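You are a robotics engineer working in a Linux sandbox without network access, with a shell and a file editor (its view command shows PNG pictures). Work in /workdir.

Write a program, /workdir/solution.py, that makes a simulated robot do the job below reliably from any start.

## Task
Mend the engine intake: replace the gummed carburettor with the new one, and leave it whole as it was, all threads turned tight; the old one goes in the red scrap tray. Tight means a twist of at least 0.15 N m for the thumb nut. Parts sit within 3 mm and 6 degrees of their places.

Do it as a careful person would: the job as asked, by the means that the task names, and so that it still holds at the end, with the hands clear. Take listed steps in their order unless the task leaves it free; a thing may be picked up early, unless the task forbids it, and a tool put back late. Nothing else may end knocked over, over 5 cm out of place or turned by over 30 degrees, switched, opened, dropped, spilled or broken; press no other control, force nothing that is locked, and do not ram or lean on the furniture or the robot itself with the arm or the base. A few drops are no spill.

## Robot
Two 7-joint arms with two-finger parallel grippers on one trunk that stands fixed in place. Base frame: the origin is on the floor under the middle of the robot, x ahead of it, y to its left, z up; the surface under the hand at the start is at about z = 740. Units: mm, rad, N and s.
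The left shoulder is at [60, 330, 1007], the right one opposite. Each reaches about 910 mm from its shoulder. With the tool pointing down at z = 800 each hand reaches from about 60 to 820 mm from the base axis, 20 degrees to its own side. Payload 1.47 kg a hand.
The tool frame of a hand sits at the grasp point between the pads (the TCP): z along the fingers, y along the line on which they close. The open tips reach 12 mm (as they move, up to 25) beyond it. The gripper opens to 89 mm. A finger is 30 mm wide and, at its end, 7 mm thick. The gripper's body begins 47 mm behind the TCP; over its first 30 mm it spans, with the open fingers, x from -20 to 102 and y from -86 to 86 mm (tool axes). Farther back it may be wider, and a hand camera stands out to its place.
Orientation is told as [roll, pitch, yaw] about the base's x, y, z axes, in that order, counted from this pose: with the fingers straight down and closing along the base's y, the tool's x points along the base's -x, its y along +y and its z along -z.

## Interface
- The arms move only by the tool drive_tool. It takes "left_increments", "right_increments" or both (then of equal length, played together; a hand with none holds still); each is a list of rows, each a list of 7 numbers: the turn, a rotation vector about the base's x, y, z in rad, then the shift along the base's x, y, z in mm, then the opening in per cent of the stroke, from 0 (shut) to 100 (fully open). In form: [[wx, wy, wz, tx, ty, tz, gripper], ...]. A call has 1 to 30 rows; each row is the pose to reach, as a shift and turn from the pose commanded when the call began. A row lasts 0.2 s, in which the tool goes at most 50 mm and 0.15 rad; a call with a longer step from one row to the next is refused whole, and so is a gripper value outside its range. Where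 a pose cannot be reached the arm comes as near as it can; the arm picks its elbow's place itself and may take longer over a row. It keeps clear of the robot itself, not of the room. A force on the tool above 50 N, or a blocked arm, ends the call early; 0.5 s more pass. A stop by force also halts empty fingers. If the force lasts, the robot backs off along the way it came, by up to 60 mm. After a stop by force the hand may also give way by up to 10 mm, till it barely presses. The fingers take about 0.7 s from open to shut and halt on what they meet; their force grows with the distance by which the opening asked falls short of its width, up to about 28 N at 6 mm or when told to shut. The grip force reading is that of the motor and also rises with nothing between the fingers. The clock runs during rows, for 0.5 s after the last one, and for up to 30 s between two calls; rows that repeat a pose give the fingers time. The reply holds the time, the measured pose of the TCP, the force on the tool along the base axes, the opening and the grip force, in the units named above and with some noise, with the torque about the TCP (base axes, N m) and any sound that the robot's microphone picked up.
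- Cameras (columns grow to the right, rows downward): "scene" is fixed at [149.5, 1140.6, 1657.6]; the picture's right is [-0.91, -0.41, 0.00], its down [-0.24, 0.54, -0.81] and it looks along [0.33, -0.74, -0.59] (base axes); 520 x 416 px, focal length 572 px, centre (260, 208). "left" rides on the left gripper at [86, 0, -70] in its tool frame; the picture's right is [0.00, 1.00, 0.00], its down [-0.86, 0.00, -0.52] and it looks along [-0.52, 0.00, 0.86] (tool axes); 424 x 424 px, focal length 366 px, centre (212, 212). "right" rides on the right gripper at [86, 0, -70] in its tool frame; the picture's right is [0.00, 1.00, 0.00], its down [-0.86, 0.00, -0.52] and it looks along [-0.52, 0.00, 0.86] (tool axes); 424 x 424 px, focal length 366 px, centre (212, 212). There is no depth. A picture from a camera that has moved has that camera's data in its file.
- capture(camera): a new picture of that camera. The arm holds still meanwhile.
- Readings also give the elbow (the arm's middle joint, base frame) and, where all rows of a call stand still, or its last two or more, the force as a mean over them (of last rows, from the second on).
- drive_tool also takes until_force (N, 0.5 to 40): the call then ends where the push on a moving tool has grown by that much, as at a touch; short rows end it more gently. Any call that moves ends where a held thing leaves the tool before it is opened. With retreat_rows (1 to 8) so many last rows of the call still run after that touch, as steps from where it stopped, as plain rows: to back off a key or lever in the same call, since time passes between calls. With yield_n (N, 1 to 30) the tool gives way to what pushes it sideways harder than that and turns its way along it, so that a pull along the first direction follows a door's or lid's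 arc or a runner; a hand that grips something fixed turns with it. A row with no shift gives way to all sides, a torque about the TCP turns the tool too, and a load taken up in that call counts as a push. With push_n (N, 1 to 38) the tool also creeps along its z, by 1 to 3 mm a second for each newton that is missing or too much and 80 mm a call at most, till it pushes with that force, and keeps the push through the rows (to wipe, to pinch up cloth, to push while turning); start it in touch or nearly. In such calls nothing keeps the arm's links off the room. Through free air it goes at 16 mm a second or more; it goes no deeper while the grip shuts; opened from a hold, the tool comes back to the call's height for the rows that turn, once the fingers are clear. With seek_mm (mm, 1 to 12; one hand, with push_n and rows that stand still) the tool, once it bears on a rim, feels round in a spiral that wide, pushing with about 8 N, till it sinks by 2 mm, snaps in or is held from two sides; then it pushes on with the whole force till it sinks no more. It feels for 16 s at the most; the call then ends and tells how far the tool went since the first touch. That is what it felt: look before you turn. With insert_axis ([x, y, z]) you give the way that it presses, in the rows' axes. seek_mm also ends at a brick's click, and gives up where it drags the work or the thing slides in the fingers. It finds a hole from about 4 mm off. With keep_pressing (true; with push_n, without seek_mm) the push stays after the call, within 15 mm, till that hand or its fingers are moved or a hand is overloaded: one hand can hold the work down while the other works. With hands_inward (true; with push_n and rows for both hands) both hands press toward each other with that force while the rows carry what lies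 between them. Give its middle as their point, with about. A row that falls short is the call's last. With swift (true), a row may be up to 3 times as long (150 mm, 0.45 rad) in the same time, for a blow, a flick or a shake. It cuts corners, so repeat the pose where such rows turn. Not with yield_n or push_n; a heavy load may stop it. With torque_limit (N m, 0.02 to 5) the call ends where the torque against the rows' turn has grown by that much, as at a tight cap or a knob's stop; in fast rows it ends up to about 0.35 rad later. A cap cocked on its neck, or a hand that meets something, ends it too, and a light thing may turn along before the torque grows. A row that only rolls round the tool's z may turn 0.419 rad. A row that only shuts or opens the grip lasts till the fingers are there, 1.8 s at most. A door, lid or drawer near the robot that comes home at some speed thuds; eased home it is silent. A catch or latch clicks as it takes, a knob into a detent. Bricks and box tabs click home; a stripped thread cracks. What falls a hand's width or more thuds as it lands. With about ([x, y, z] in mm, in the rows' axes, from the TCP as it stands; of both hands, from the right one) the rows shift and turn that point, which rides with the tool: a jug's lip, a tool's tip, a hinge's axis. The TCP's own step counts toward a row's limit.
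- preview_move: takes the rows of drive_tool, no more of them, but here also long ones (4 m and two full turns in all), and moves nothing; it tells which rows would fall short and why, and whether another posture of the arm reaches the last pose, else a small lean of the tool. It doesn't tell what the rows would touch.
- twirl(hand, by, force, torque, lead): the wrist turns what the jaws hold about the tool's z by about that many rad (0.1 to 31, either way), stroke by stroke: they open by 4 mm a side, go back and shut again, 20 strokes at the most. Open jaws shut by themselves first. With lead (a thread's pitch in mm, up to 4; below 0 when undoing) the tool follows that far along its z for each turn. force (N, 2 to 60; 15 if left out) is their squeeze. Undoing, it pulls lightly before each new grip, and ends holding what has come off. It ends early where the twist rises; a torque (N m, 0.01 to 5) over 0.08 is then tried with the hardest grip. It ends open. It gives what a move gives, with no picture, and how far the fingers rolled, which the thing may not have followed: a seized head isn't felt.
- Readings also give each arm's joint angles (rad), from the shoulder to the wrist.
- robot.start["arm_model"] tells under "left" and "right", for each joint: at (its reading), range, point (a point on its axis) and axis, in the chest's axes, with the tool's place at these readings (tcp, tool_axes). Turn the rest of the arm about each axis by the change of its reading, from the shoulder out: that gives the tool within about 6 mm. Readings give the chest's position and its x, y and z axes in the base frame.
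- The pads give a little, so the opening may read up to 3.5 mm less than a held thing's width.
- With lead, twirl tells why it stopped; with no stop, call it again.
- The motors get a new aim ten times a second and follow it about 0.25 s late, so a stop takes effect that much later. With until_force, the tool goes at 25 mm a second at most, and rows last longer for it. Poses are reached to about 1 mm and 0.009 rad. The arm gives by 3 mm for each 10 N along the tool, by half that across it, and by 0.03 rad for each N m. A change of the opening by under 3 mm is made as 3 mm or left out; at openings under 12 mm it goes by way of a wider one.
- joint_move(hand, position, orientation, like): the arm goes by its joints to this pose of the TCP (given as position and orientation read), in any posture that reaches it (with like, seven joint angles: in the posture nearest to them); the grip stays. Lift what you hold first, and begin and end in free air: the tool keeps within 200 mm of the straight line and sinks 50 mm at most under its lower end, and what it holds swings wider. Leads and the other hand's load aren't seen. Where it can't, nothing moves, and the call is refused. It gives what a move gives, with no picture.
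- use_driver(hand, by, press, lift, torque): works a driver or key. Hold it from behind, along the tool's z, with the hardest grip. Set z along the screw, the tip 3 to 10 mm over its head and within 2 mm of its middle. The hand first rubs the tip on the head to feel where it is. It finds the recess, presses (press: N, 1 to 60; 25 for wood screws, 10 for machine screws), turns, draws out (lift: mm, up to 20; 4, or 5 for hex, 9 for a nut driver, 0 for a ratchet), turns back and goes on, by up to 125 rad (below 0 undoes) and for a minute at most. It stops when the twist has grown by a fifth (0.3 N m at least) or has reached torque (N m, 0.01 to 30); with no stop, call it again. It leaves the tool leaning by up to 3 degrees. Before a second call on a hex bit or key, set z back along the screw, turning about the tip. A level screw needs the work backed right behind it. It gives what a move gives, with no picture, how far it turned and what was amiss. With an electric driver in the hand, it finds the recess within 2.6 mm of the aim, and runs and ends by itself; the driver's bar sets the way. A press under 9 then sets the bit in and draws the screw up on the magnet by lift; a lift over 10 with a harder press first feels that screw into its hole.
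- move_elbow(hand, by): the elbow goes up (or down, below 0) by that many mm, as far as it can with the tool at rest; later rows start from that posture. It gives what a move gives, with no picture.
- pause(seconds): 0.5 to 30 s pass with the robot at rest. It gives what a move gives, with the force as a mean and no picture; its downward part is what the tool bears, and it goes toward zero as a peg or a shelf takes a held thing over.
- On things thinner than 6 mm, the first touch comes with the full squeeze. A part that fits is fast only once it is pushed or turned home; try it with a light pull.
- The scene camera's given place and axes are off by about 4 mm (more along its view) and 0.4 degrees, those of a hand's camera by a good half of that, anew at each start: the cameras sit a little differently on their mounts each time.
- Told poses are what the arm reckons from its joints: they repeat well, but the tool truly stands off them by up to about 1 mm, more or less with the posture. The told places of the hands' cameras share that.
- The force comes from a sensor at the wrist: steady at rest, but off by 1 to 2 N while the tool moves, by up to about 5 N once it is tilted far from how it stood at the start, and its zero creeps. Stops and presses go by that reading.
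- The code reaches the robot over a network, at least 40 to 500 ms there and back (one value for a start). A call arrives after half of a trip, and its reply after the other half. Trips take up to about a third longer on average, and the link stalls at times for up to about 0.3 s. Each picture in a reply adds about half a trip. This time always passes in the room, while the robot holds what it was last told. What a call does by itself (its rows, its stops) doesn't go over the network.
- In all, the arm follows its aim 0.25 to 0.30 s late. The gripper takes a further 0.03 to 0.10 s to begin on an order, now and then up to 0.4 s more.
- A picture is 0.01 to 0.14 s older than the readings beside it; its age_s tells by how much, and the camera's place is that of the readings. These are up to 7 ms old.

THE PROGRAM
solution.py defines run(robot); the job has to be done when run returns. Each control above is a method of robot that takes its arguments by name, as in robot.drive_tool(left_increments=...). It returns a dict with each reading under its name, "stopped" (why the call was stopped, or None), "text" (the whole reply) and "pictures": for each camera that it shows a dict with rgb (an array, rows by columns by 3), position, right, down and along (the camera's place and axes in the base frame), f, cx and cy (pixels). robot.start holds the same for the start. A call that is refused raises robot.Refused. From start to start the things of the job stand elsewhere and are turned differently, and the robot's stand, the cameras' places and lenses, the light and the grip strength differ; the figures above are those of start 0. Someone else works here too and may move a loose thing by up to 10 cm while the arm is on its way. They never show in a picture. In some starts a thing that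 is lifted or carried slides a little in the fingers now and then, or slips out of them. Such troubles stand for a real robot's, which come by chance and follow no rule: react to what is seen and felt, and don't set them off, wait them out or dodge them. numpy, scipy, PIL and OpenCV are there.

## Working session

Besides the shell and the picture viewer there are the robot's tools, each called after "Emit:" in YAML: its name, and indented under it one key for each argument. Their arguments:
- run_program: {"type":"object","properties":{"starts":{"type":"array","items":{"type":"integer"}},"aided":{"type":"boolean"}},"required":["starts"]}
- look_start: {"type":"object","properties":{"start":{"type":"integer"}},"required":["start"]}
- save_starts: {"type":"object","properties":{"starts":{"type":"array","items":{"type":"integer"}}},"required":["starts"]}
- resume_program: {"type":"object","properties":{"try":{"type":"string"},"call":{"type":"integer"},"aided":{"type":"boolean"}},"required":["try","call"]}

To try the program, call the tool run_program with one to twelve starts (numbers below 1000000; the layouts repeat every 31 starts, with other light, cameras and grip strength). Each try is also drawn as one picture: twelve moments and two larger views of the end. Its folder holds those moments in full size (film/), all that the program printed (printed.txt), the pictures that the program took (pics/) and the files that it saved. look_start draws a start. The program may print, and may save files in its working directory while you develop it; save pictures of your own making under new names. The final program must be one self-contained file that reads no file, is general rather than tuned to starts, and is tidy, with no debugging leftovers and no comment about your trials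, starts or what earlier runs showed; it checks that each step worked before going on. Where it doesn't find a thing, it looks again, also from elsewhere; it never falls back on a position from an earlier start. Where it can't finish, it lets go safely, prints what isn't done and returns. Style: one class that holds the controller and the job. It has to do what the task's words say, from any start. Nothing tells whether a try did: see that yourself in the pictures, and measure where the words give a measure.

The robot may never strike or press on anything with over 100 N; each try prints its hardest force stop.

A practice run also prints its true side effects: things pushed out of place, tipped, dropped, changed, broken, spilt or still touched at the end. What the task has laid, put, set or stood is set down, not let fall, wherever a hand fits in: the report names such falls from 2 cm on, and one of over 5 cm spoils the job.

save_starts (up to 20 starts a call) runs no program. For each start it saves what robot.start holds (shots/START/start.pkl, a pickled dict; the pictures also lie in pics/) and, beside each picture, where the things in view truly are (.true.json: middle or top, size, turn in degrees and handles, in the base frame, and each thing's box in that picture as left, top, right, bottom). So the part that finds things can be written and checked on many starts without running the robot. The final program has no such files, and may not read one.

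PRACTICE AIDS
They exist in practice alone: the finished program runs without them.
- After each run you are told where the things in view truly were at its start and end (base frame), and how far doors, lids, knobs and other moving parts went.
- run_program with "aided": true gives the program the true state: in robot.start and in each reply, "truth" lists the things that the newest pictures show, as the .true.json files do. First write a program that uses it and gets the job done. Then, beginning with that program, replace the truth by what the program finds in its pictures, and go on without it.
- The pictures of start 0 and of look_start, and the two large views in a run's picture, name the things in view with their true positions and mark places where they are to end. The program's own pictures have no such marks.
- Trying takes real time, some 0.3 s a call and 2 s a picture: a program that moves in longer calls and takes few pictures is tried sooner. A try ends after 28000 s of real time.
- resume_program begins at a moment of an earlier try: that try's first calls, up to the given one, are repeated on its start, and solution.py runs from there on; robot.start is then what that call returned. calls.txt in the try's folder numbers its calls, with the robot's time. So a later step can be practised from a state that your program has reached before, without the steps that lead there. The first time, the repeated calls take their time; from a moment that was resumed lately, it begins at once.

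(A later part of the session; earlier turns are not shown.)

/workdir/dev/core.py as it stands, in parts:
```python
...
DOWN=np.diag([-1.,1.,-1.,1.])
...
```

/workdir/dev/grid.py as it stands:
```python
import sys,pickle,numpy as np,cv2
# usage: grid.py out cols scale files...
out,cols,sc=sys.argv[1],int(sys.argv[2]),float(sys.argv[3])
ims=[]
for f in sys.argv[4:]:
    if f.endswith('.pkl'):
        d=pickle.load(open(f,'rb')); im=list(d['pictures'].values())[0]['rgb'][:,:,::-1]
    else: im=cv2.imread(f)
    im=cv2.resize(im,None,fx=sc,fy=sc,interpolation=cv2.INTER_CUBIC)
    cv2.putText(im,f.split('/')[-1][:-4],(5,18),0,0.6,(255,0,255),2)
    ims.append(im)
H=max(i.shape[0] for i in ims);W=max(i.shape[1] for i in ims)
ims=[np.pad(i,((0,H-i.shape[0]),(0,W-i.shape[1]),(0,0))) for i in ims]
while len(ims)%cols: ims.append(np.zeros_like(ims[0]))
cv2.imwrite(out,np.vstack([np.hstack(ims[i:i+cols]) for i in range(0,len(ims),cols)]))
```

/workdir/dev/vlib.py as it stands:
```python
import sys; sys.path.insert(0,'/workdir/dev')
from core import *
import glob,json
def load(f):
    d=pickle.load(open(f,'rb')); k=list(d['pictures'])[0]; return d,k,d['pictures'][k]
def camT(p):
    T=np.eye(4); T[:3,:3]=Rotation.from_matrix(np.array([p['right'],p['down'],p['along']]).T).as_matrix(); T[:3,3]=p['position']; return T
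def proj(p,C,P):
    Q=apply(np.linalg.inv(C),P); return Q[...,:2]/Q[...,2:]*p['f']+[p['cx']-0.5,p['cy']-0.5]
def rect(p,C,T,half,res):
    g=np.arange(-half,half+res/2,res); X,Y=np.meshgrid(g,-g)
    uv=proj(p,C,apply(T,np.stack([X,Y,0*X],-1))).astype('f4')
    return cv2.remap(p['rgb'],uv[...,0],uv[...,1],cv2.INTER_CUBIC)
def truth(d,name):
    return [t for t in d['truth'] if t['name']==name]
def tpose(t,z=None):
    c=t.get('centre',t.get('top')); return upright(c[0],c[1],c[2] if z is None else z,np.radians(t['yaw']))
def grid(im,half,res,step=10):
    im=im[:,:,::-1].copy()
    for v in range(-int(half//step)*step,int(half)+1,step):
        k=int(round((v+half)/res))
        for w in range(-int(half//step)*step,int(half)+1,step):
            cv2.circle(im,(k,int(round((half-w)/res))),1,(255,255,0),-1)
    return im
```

View /workdir/view/a.png

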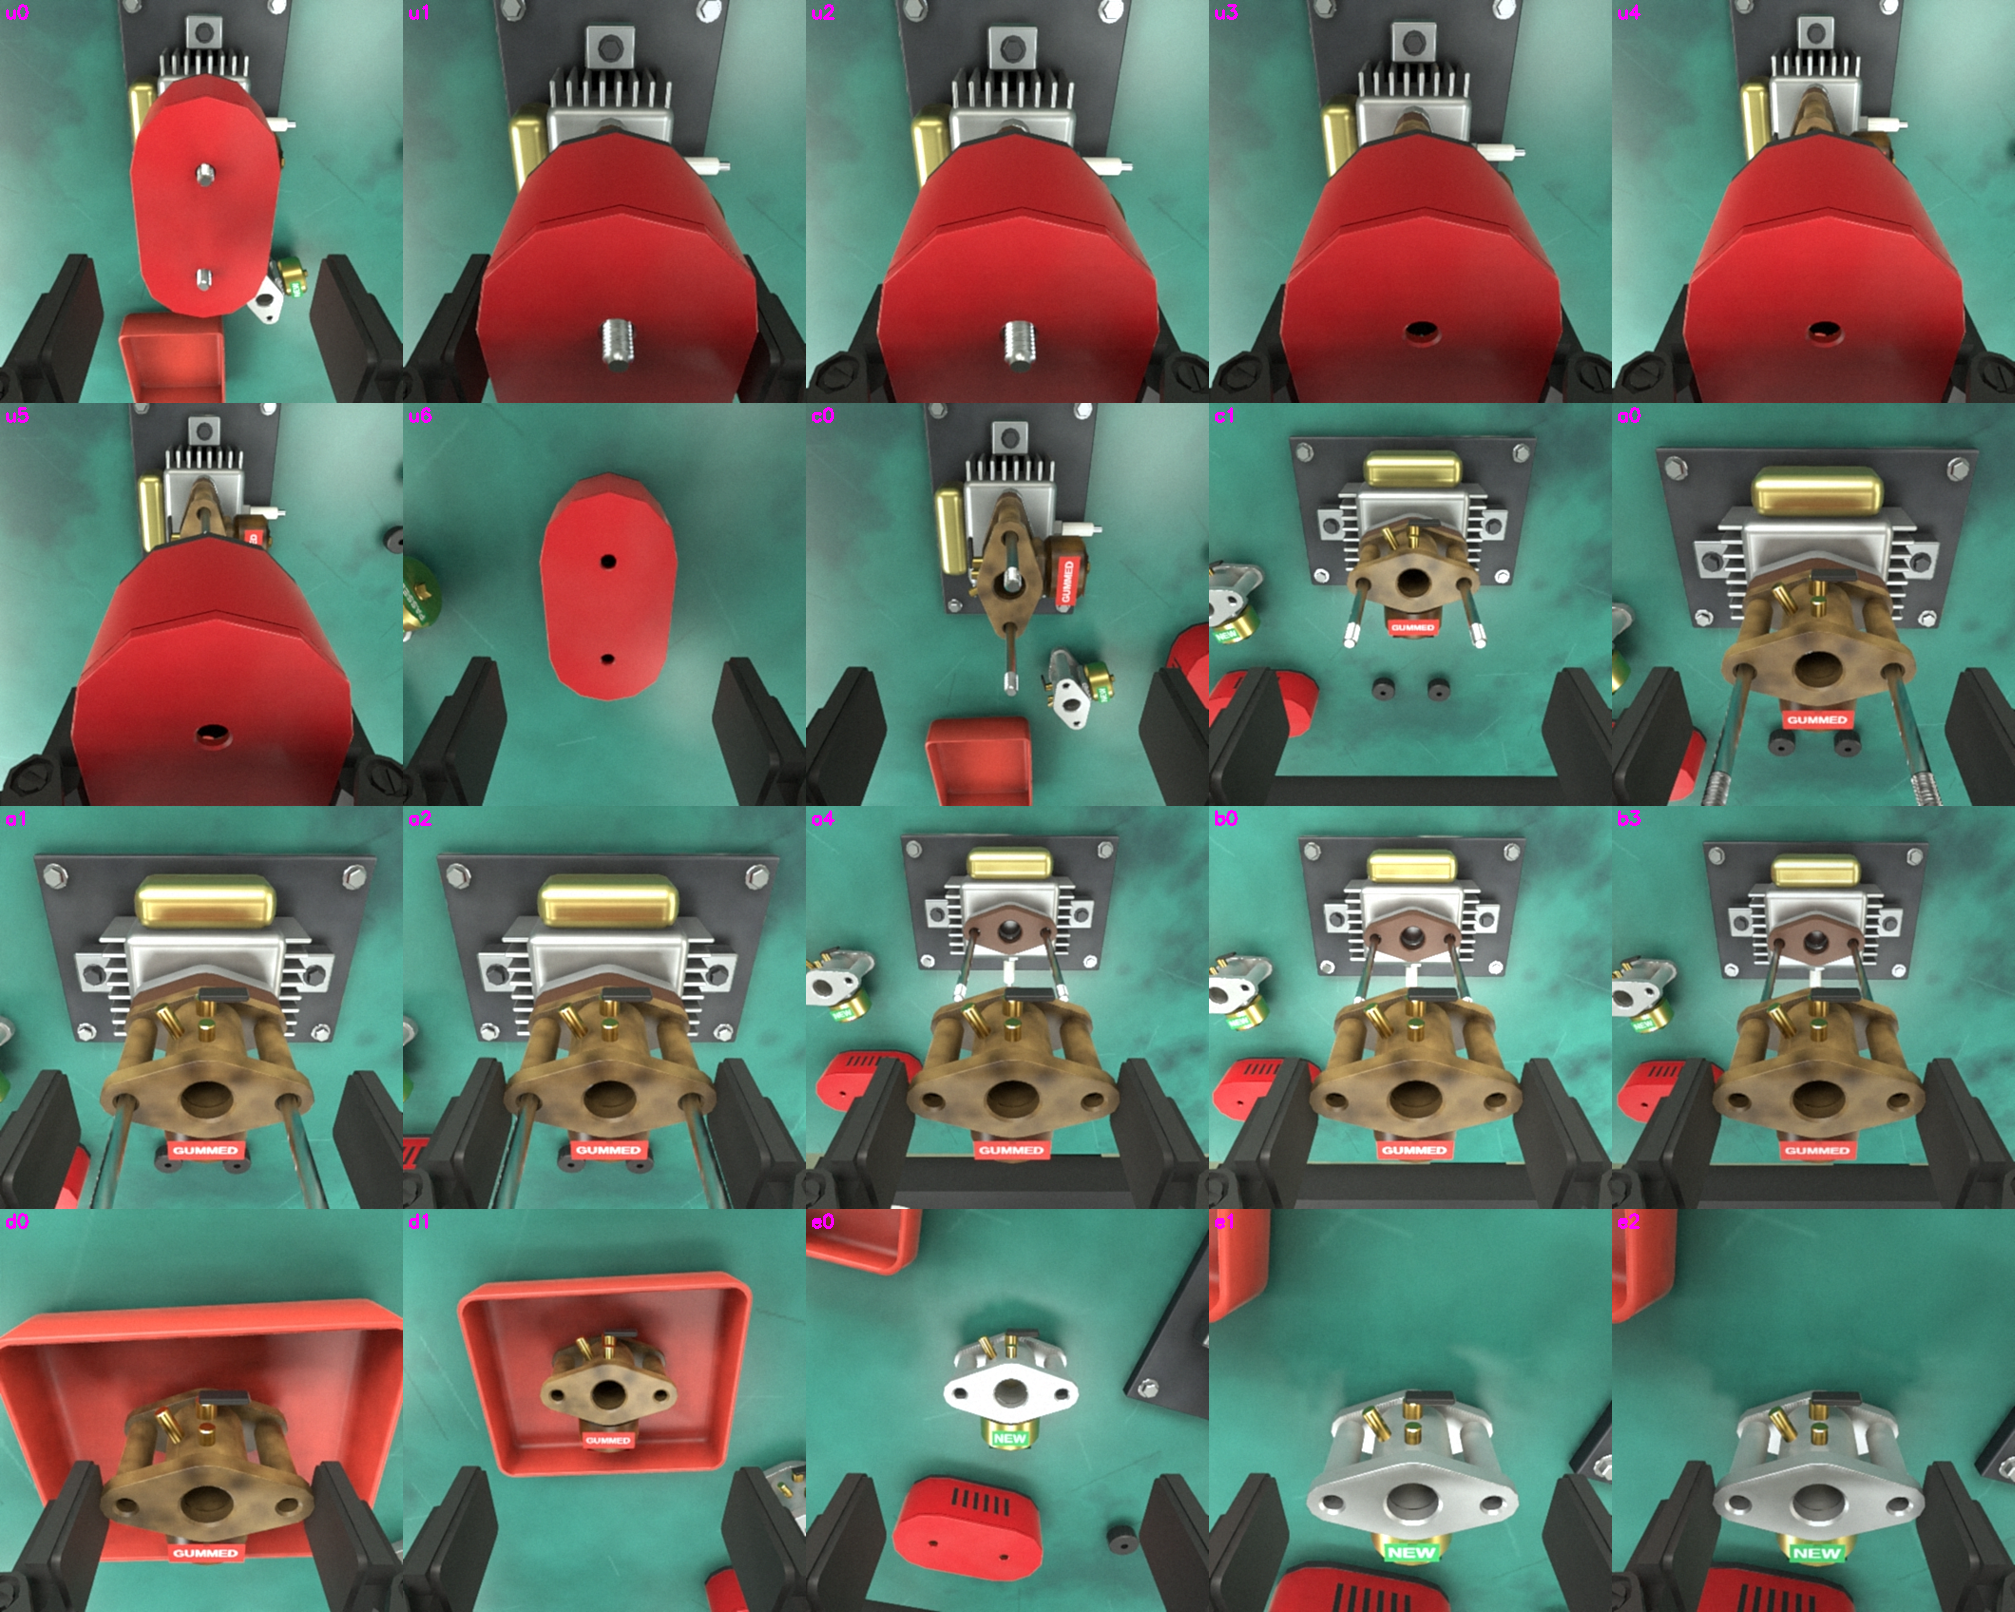

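View /workdir/view/b.png

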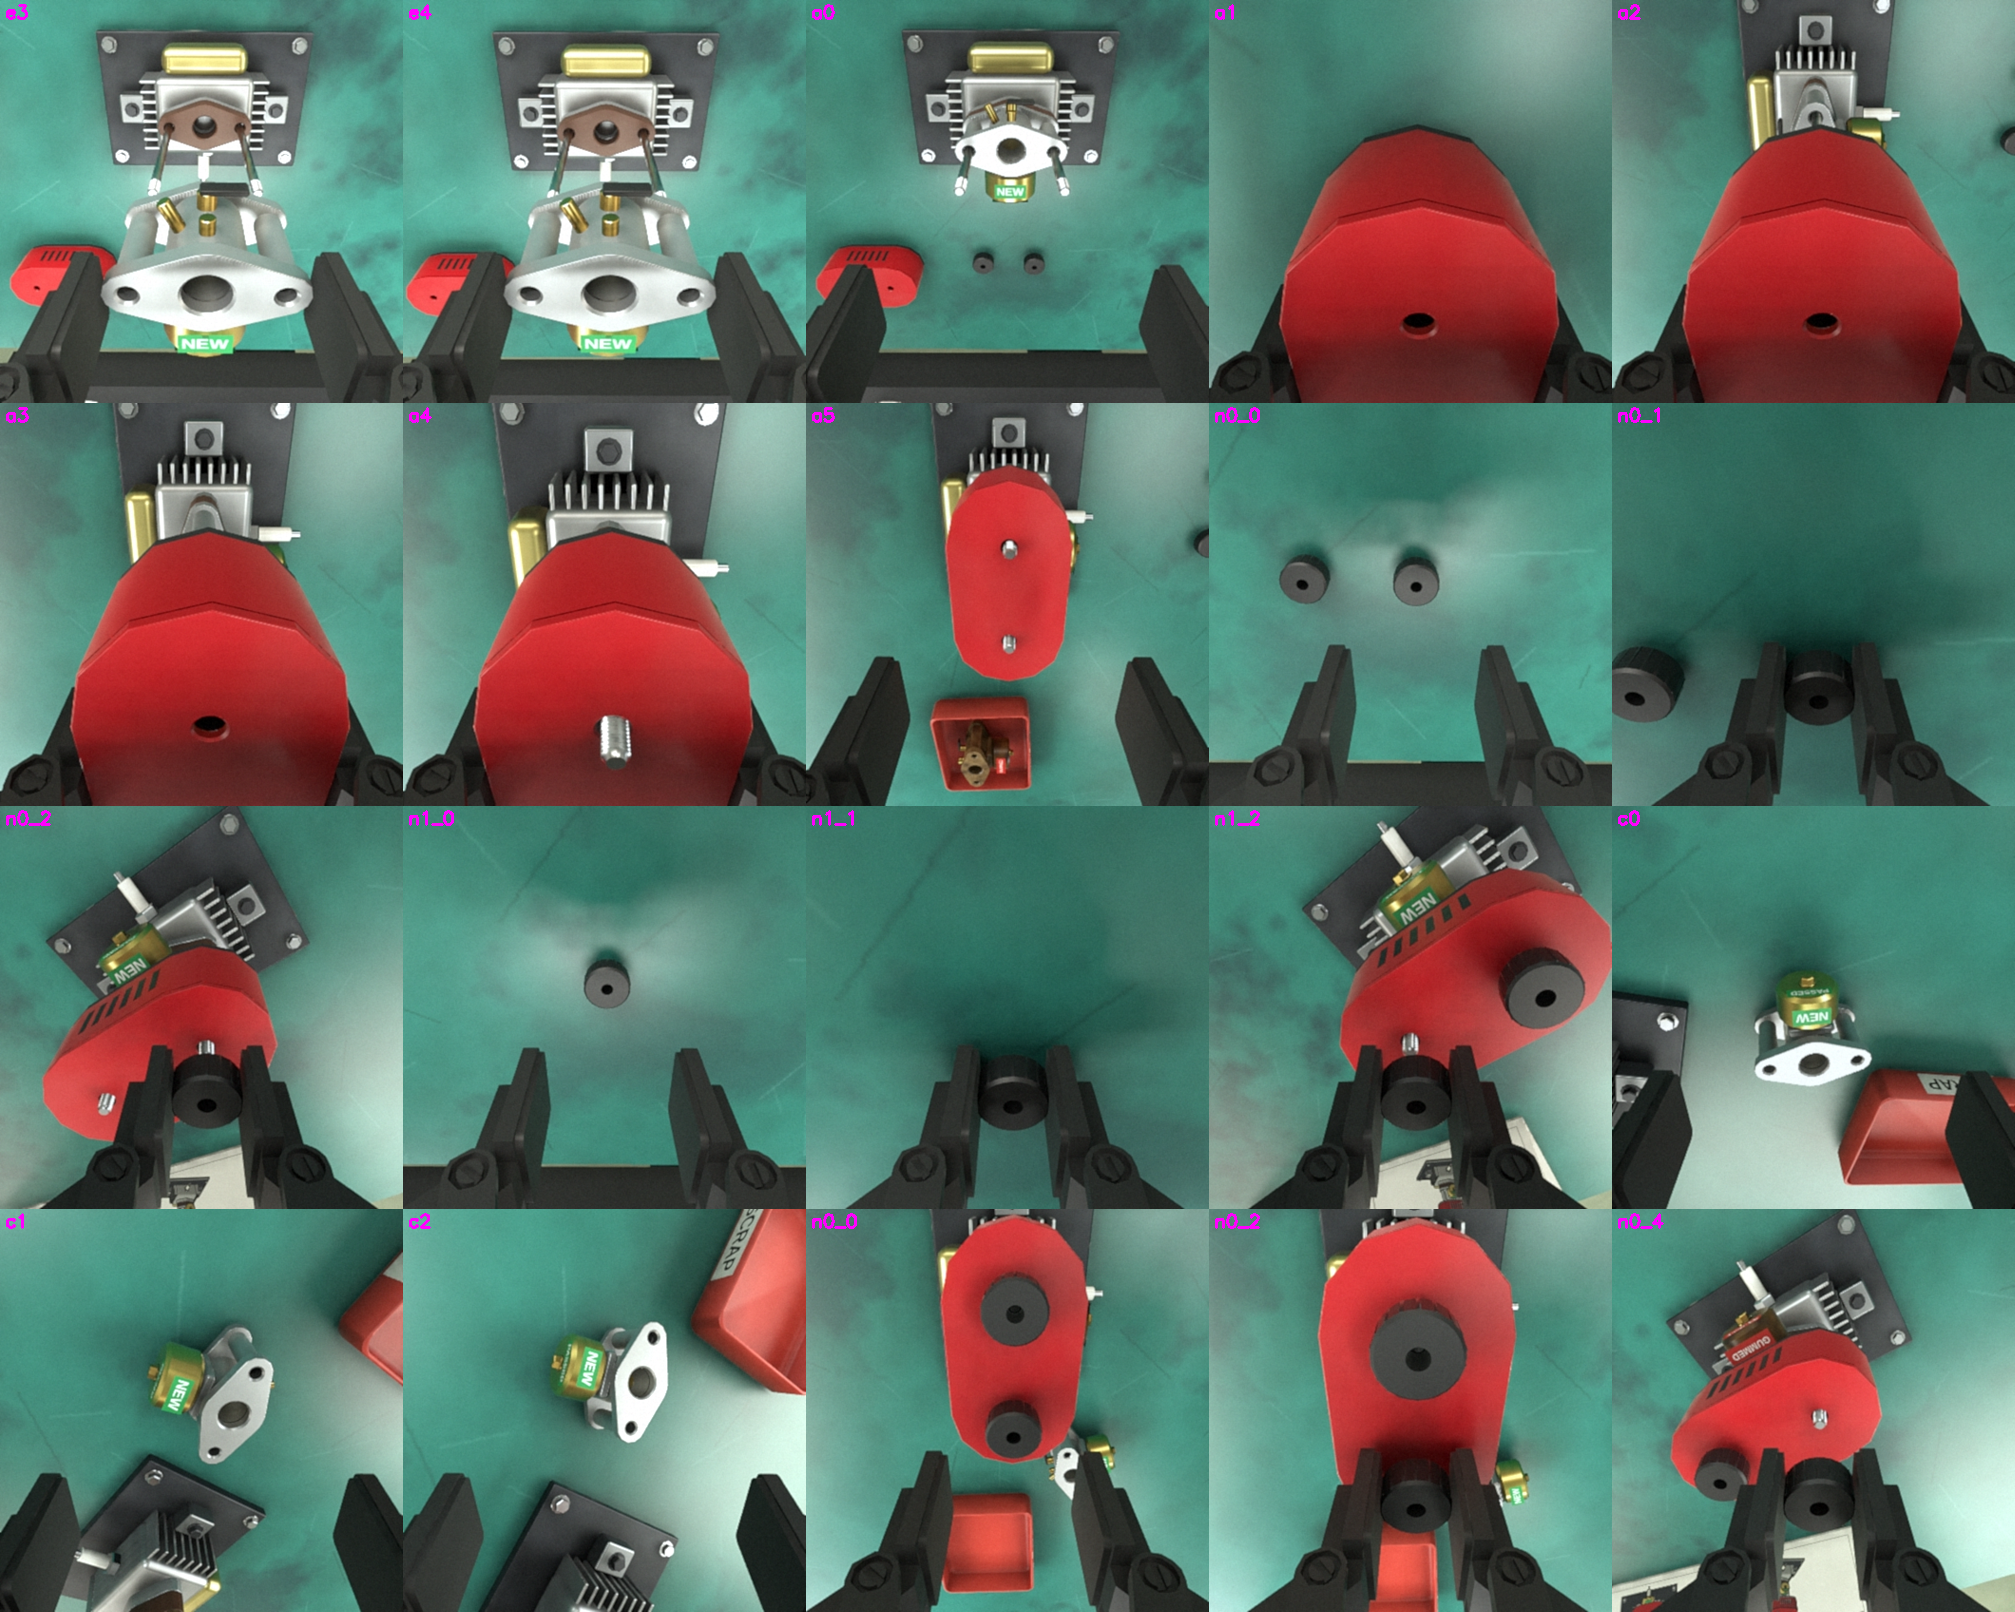

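```bash
cd /workdir && ls runs/013_start3/pics | head -20; cat runs/013_start3/pics/$(ls runs/013_start3/pics | grep json | sed -n 4p); echo; head -c 1500 runs/013_start3/calls.txt; python3 - <<'E'
import sys; sys.path.insert(0,'/workdir/dev')
from vlib import *
d,k,p=load('runs/008_start0/r0.pkl'); print(k,list(d.keys())); print(d['text']); print({a:b for a,b in p.items() if a!='rgb'})
T=np.eye(4); T[:3,:3]=Rotation.from_euler('xyz',d['left_orientation']).as_matrix(); T[:3,3]=d['left_position']; T=T@DOWN
F=np.eye(4); F[:3,:3]=np.array([[0,1,0],[0,0,-1],[-1,0,0]]).T
a=grid(rect(p,camT(p),T@F,120,0.3),120,0.3)
cv2.imwrite('view/a.png',np.hstack([a,cv2.resize(p['rgb'][:,:,::-1],a.shape[:2])]))
print(np.round(np.linalg.inv(T)@camT(p),2))
E
```

```text
000_left.json
000_left.png
000_right.json
000_right.png
000_scene.json
000_scene.png
003_left.json
003_left.png
006_left.json
006_left.png
008_left.json
008_left.png
011_left.json
011_left.png
013_left.json
013_left.png
015_left.json
015_left.png
018_left.json
018_left.png
{"position": [609.4, 221.4, 1109.3], "right": [-0.5657, 0.8246, -0.0004], "down": [0.707, 0.4853, 0.5145], "along": [0.4245, 0.2907, -0.8575], "f": 366.2, "cx": 212.0, "cy": 212.0, "age_s": 0.02}
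1 1.8 s joint_move
2 3.9 s joint_move
3 4.0 s capture
4 5.9 s joint_move
5 5.9 s capture
6 8.5 s joint_move
7 8.6 s capture
8 11.2 s joint_move
9 11.2 s capture
10 12.3 s joint_move
11 12.3 s capture
12 13.3 s joint_move
13 13.4 s capture
14 17.7 s joint_move
15 17.8 s capture
16 18.8 s joint_move
17 21.0 s joint_move
18 21.1 s capture
19 23.8 s joint_move
20 23.9 s capture
21 26.5 s joint_move
22 28.2 s joint_move
23 28.3 s capture
24 30.5 s joint_move
25 30.6 s capture
right ['stopped', 'text', 'taken', 'truth', 'pictures']
taken
{'position': array([337.1, -33.3, 997.4]), 'right': array([-0.5007,  0.8657, -0.0062]), 'down': array([0.1486, 0.0931, 0.9846]), 'along': array([ 0.8528,  0.492 , -0.1753]), 'f': 366.2, 'cx': 212.0, 'cy': 212.0, 'age_s': 0.095}Traceback (most recent call last):
  File "<stdin>", line 4, in <module>
KeyError: 'left_orientation'
```

View /workdir/view/a.png

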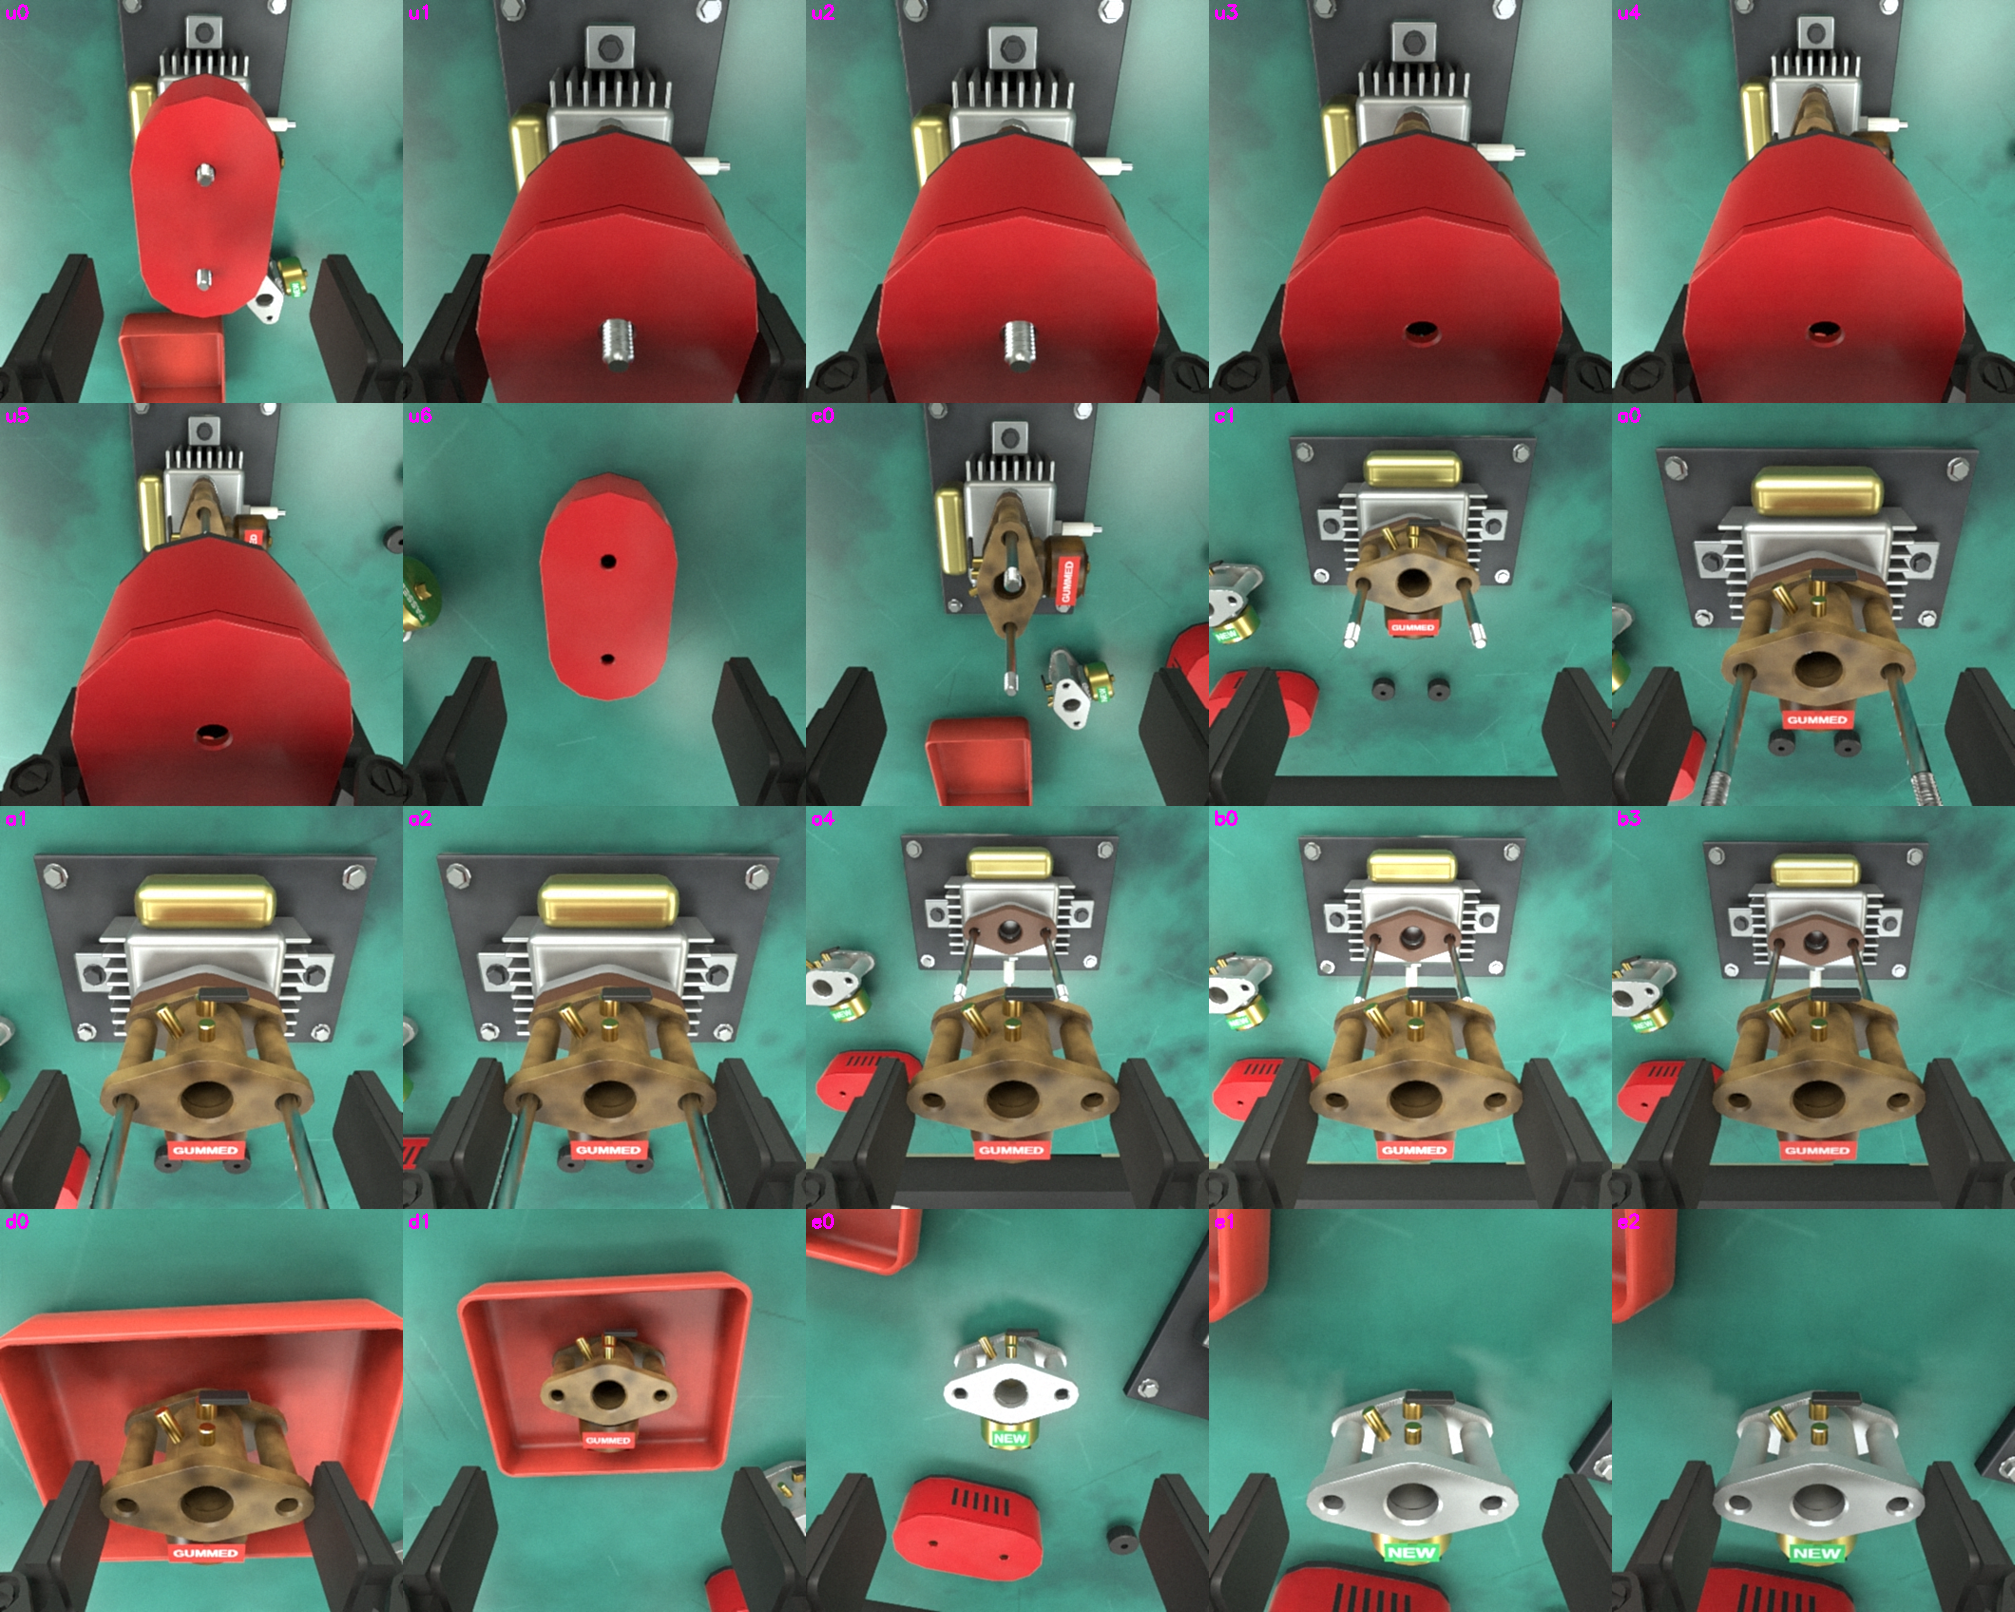

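```bash
cd /workdir && python3 - <<'E'
import sys; sys.path.insert(0,'/workdir/dev')
from vlib import *
for s in (0,3,7):
    S=pickle.load(open(f'shots/{s}/start.pkl','rb'))
    for h in('left','right'):
        T=np.eye(4); T[:3,:3]=Rotation.from_euler('xyz',S[h+'_orientation']).as_matrix(); T[:3,3]=S[h+'_position']; T=T@DOWN
        print(np.round((np.linalg.inv(T)@camT(S['pictures'][h]))[:3].ravel(),4))
print(list(S.keys()))
E
python3 dev/grid.py view/a.png 2 2.0 runs/008_start0/r0.pkl runs/004_start0/b1.pkl runs/004_start0/b2.pkl runs/004_start0/b3.pkl
```

```text
[-2.00000e-04 -8.55600e-01 -5.17600e-01  8.55000e+01  1.00000e+00
  1.00000e-03 -2.10000e-03  6.39200e-01  2.30000e-03 -5.17600e-01
  8.55600e-01 -6.95989e+01]
[ 1.60000e-03 -8.55500e-01 -5.17800e-01  8.68992e+01  1.00000e+00
  2.70000e-03 -1.40000e-03 -4.73800e-01  2.60000e-03 -5.17800e-01
  8.55500e-01 -6.97000e+01]
[ 8.000e-04 -8.565e-01 -5.161e-01  8.570e+01  1.000e+00  7.000e-04
  4.000e-04 -6.000e-01  1.000e-04 -5.161e-01  8.565e-01 -6.980e+01]
[ 1.10e-03 -8.56e-01 -5.17e-01  8.49e+01  1.00e+00  9.00e-04  6.00e-04
  3.00e-01 -0.00e+00 -5.17e-01  8.56e-01 -6.96e+01]
[ 4.00000e-04 -8.56400e-01 -5.16300e-01  8.64000e+01  1.00000e+00
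  7.00000e-04 -2.00000e-04 -2.60600e-01  5.00000e-04 -5.16300e-01
  8.56400e-01 -6.97007e+01]
[ 1.600e-03 -8.565e-01 -5.162e-01  8.480e+01  1.000e+00  1.700e-03
  2.000e-04 -7.000e-01  7.000e-04 -5.162e-01  8.565e-01 -6.970e+01]
['stopped', 'text', 'time_s', 'left_position', 'left_orientation', 'left_force', 'left_wrist_torque', 'left_grip_width', 'left_grasp_force', 'left_joint angles', 'left_elbow', 'right_position', 'right_orientation', 'right_force', 'right_wrist_torque', 'right_grip_width', 'right_grasp_force', 'right_joint angles', 'right_elbow', 'chest position', 'chest axes', 'pictures', 'arm_model']
```

View /workdir/view/a.png

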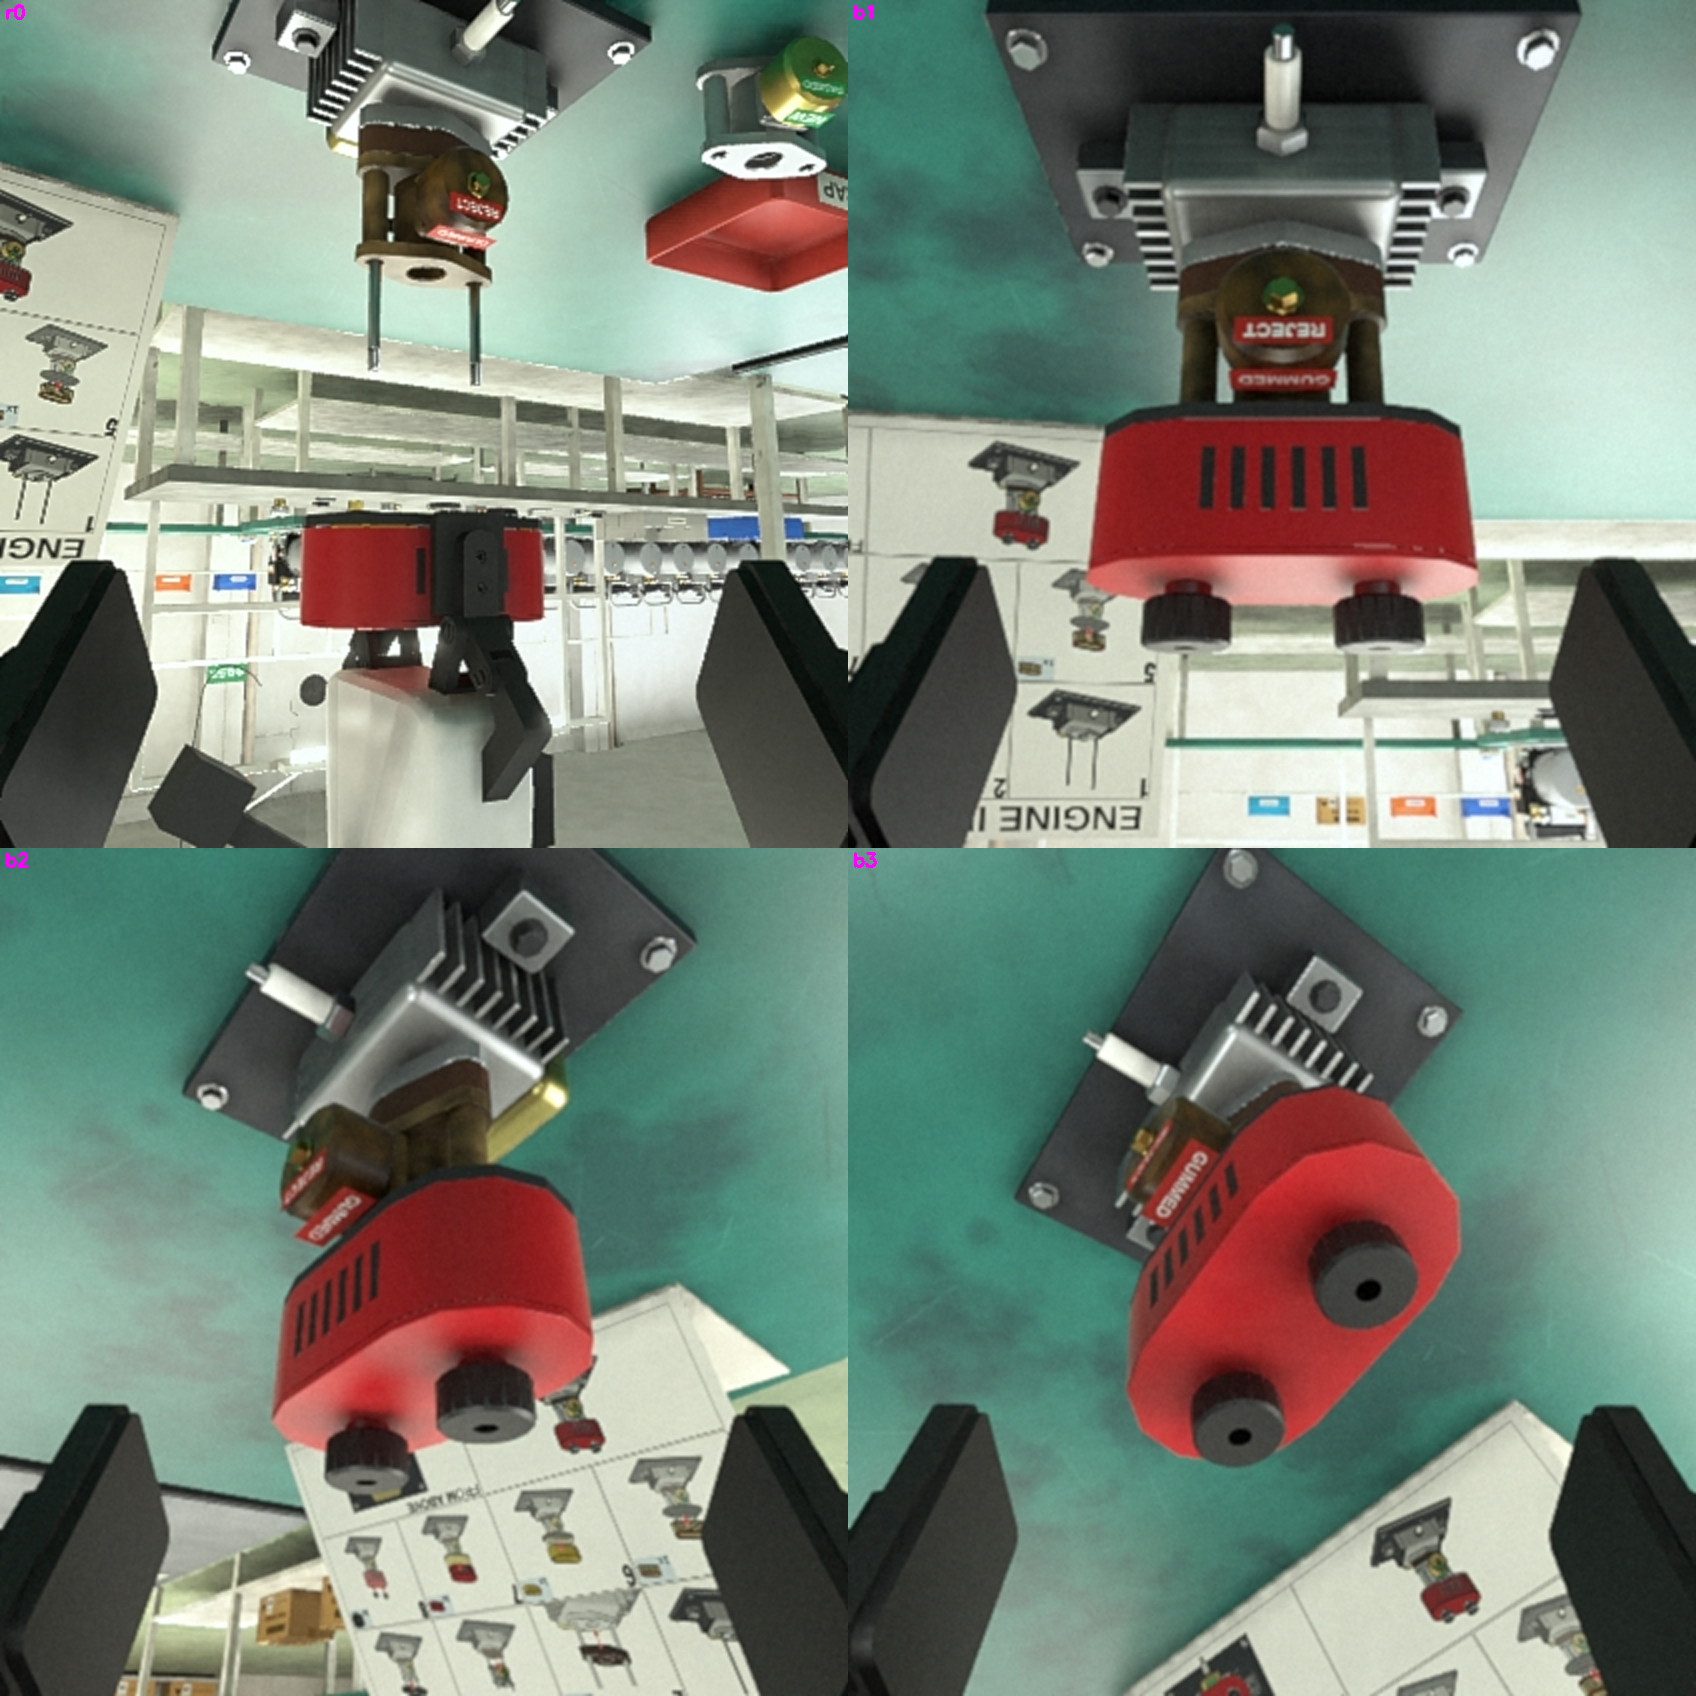

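```bash
cd /workdir && cat runs/013_start6/printed.txt | head -20; python3 - <<'E'
import sys; sys.path.insert(0,'/workdir/dev')
from vlib import *
M=np.eye(4); M[:3,:3]=Rotation.from_matrix(np.array([[0,1,0],[-0.856,0,-0.517],[-0.517,0,0.856]]).T).as_matrix(); M[:3,3]=[85.7,0,-69.7]
for s in (6,18):
    S=pickle.load(open(f'shots/{s}/start.pkl','rb'))
    for h in('right',):
        T=np.eye(4); T[:3,:3]=Rotation.from_euler('xyz',S[h+'_orientation']).as_matrix(); T[:3,3]=S[h+'_position']; T=T@DOWN
        Ms=np.linalg.inv(T)@camT(S['pictures'][h]); print('mount',np.round(Ms[:3,3],2))
    for i in range(7):
        d,k,p=load(f'runs/013_start{s}/e{i}.pkl'); 
        for m in (M,Ms):
            T=camT(p)@np.linalg.inv(m); print(np.round(T[:3,3],2),np.round(Rotation.from_matrix((T@DOWN)[:3,:3]).as_euler('xyz'),4),end=' | ')
        print()
E
cat runs/013_start18/printed.txt | head -10
```

```text
left dt 2.2 [-0.3  0.2 -0.4] [ 0.06 -0.   -0.04  0.   -0.02  0.    0.03] None
right dt 2.4 [-0.3  0.6 -0.4] [ 0.01 -0.   -0.02  0.01  0.01 -0.   -0.  ] None
right dt 2.0 [ 0.3 -0.1  0.2] [-0.01  0.    0.01 -0.01 -0.    0.    0.01] None
right dt 2.6 [-0.4  0.3 -0.2] [ 0.01 -0.   -0.01  0.    0.01 -0.   -0.  ] None
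right dt 2.7 [-0.6  0.1 -0.3] [ 0.01 -0.   -0.01  0.01  0.01 -0.   -0.  ] None
right dt 1.1 [ 0.5  0.3 -0.1] [ 0.    0.   -0.   -0.01  0.    0.    0.  ] None
right dt 1.1 [0.4 0.5 0.6] [ 0.    0.   -0.01 -0.    0.01  0.   -0.  ] None
right dt 4.4 [-0.2 -0.3 -0.1] [-0.02 -0.    0.03  0.   -0.02 -0.    0.01] None
right dt 1.1 [-0.2 -0.2 -0.6] [-0.02 -0.    0.03  0.01 -0.02 -0.    0.01] None
right dt 2.5 [0.  0.1 0.1] [ 0.06 -0.   -0.03  0.   -0.03 -0.    0.04] None
right dt 1.9 [0.4 0.6 0. ] [ 0.    0.01 -0.   -0.01 -0.    0.01  0.  ] None
right dt 2.3 [ 0.3  0.2 -0.1] [ 0.01  0.01 -0.02 -0.01  0.01  0.01 -0.01] None
right dt 2.4 [-0.3 -0.4  0.2] [ 0.06 -0.   -0.04  0.   -0.03 -0.    0.03] None
left dt 1.5 [-0.5 -0.1 -1. ] [ 0.02 -0.   -0.02  0.   -0.01 -0.    0.01] None
left dt 2.3 [ 0.5 -0.1  0. ] [-0.07  0.01  0.07 -0.01 -0.01  0.01  0.01] None
mount [ 85.2   1.2 -70. ]
[ 670.34 -118.69 1038.75] [-2.300e-03 -5.000e-04 -6.007e-01] | [ 669.19 -119.52 1038.48] [-0.0021 -0.0009 -0.6023] | 
[ 670.88 -119.42 1000.33] [-1.9000e-03 -4.0000e-04 -1.5718e+00] | [ 669.55 -118.94 1000.06] [-1.7000e-03 -7.0000e-04 -1.5735e+00] | 
[ 670.13 -119.15 1000.08] [-4.0000e-04 -9.0000e-04 -3.1383e+00] | [ 670.61 -117.82  999.81] [-2.00e-04 -1.30e-03 -3.14e+00] | 
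[ 669.87 -118.98 1000.62] [-8.0000e-04 -2.0000e-04  1.5694e+00] | [ 671.21 -119.47 1000.35] [-7.0000e-04 -5.0000e-04  1.5678e+00] | 
[670.96 -91.72 984.87] [1.0000e-04 3.0000e-04 1.5712e+00] | [672.29 -92.2  984.6 ] [3.0000e-04 0.0000e+00 1.5695e+00] | 
[670.66 -91.82 939.57] [4.0000e-04 3.0000e-04 1.5709e+00] | [671.99 -92.3  939.3 ] [6.0000e-04 0.0000e+00 1.5692e+00] | 
[670.45 -92.38 939.98] [ 1.0000e-04  2.0000e-04 -1.5691e+00] | [669.12 -91.91 939.71] [ 3.0000e-04 -1.0000e-04 -1.5708e+00] | 
mount [ 85.9   0.9 -69.9]
[ 569.84  -18.82 1040.54] [ 0.001  -0.004  -0.6033] | [ 569.47  -19.64 1040.29] [-0.     -0.0034 -0.6023] | 
[ 569.38  -19.55 1000.34] [-2.0000e-04  7.0000e-04 -1.5733e+00] | [ 568.49  -19.71 1000.09] [-1.2000e-03  1.3000e-03 -1.5722e+00] | 
[ 569.92  -19.13 1000.3 ] [-1.0000e-03 -1.2000e-03  3.1404e+00] | [ 569.76  -18.25 1000.05] [-2.0000e-03 -6.0000e-04  3.1415e+00] | 
[ 570.11  -18.93 1000.51] [-0.0019 -0.0024  1.5675] | [ 571.    -18.77 1000.26] [-0.003  -0.0018  1.5686] | 
[569.66   7.74 985.88] [-1.5000e-03 -2.1000e-03  1.5689e+00] | [570.55   7.9  985.63] [-2.50e-03 -1.50e-03  1.57e+00] | 
[569.61   7.21 939.73] [ 3.0000e-04 -1.5000e-03  1.5692e+00] | [570.5    7.37 939.48] [-8.0000e-04 -9.0000e-04  1.5703e+00] | 
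[570.18   7.72 939.7 ] [ 9.0000e-04 -1.2000e-03 -1.5706e+00] | [569.3    7.55 939.45] [-1.0000e-04 -6.0000e-04 -1.5695e+00] | 
left dt 2.4 [ 0.4 -0.1 -0.1] [ 0.06 -0.   -0.04  0.   -0.02 -0.    0.04] None
right dt 1.8 [-0.1  0.3 -0.4] [ 0.01 -0.   -0.01  0.    0.   -0.    0.  ] None
right dt 2.1 [-0.3 -0.2  0.2] [ 0.02 -0.   -0.03  0.    0.01  0.   -0.01] None
right dt 2.6 [ 0.1 -0.2  0.1] [ 0.02  0.   -0.03 -0.    0.01  0.   -0.01] None
right dt 2.6 [ 0.2 -0.1  0.3] [ 0. -0. -0.  0.  0. -0.  0.] None
right dt 0.9 [ 0.2 -0.7  1. ] [-0. -0.  0.  0. -0. -0.  0.] None
right dt 1.0 [-0.3 -0.6  0. ] [-0. -0.  0.  0. -0. -0.  0.] None
right dt 4.3 [ 0.5  0.  -0.5] [-0.03  0.    0.03 -0.   -0.02  0.    0.01] None
right dt 1.0 [ 0.1 -0.2  0.8] [-0.02 -0.    0.03  0.   -0.01 -0.    0.01] None
right dt 2.6 [-0.9  0.2 -0.1] [ 0.06 -0.   -0.04  0.   -0.02  0.    0.03] None
```

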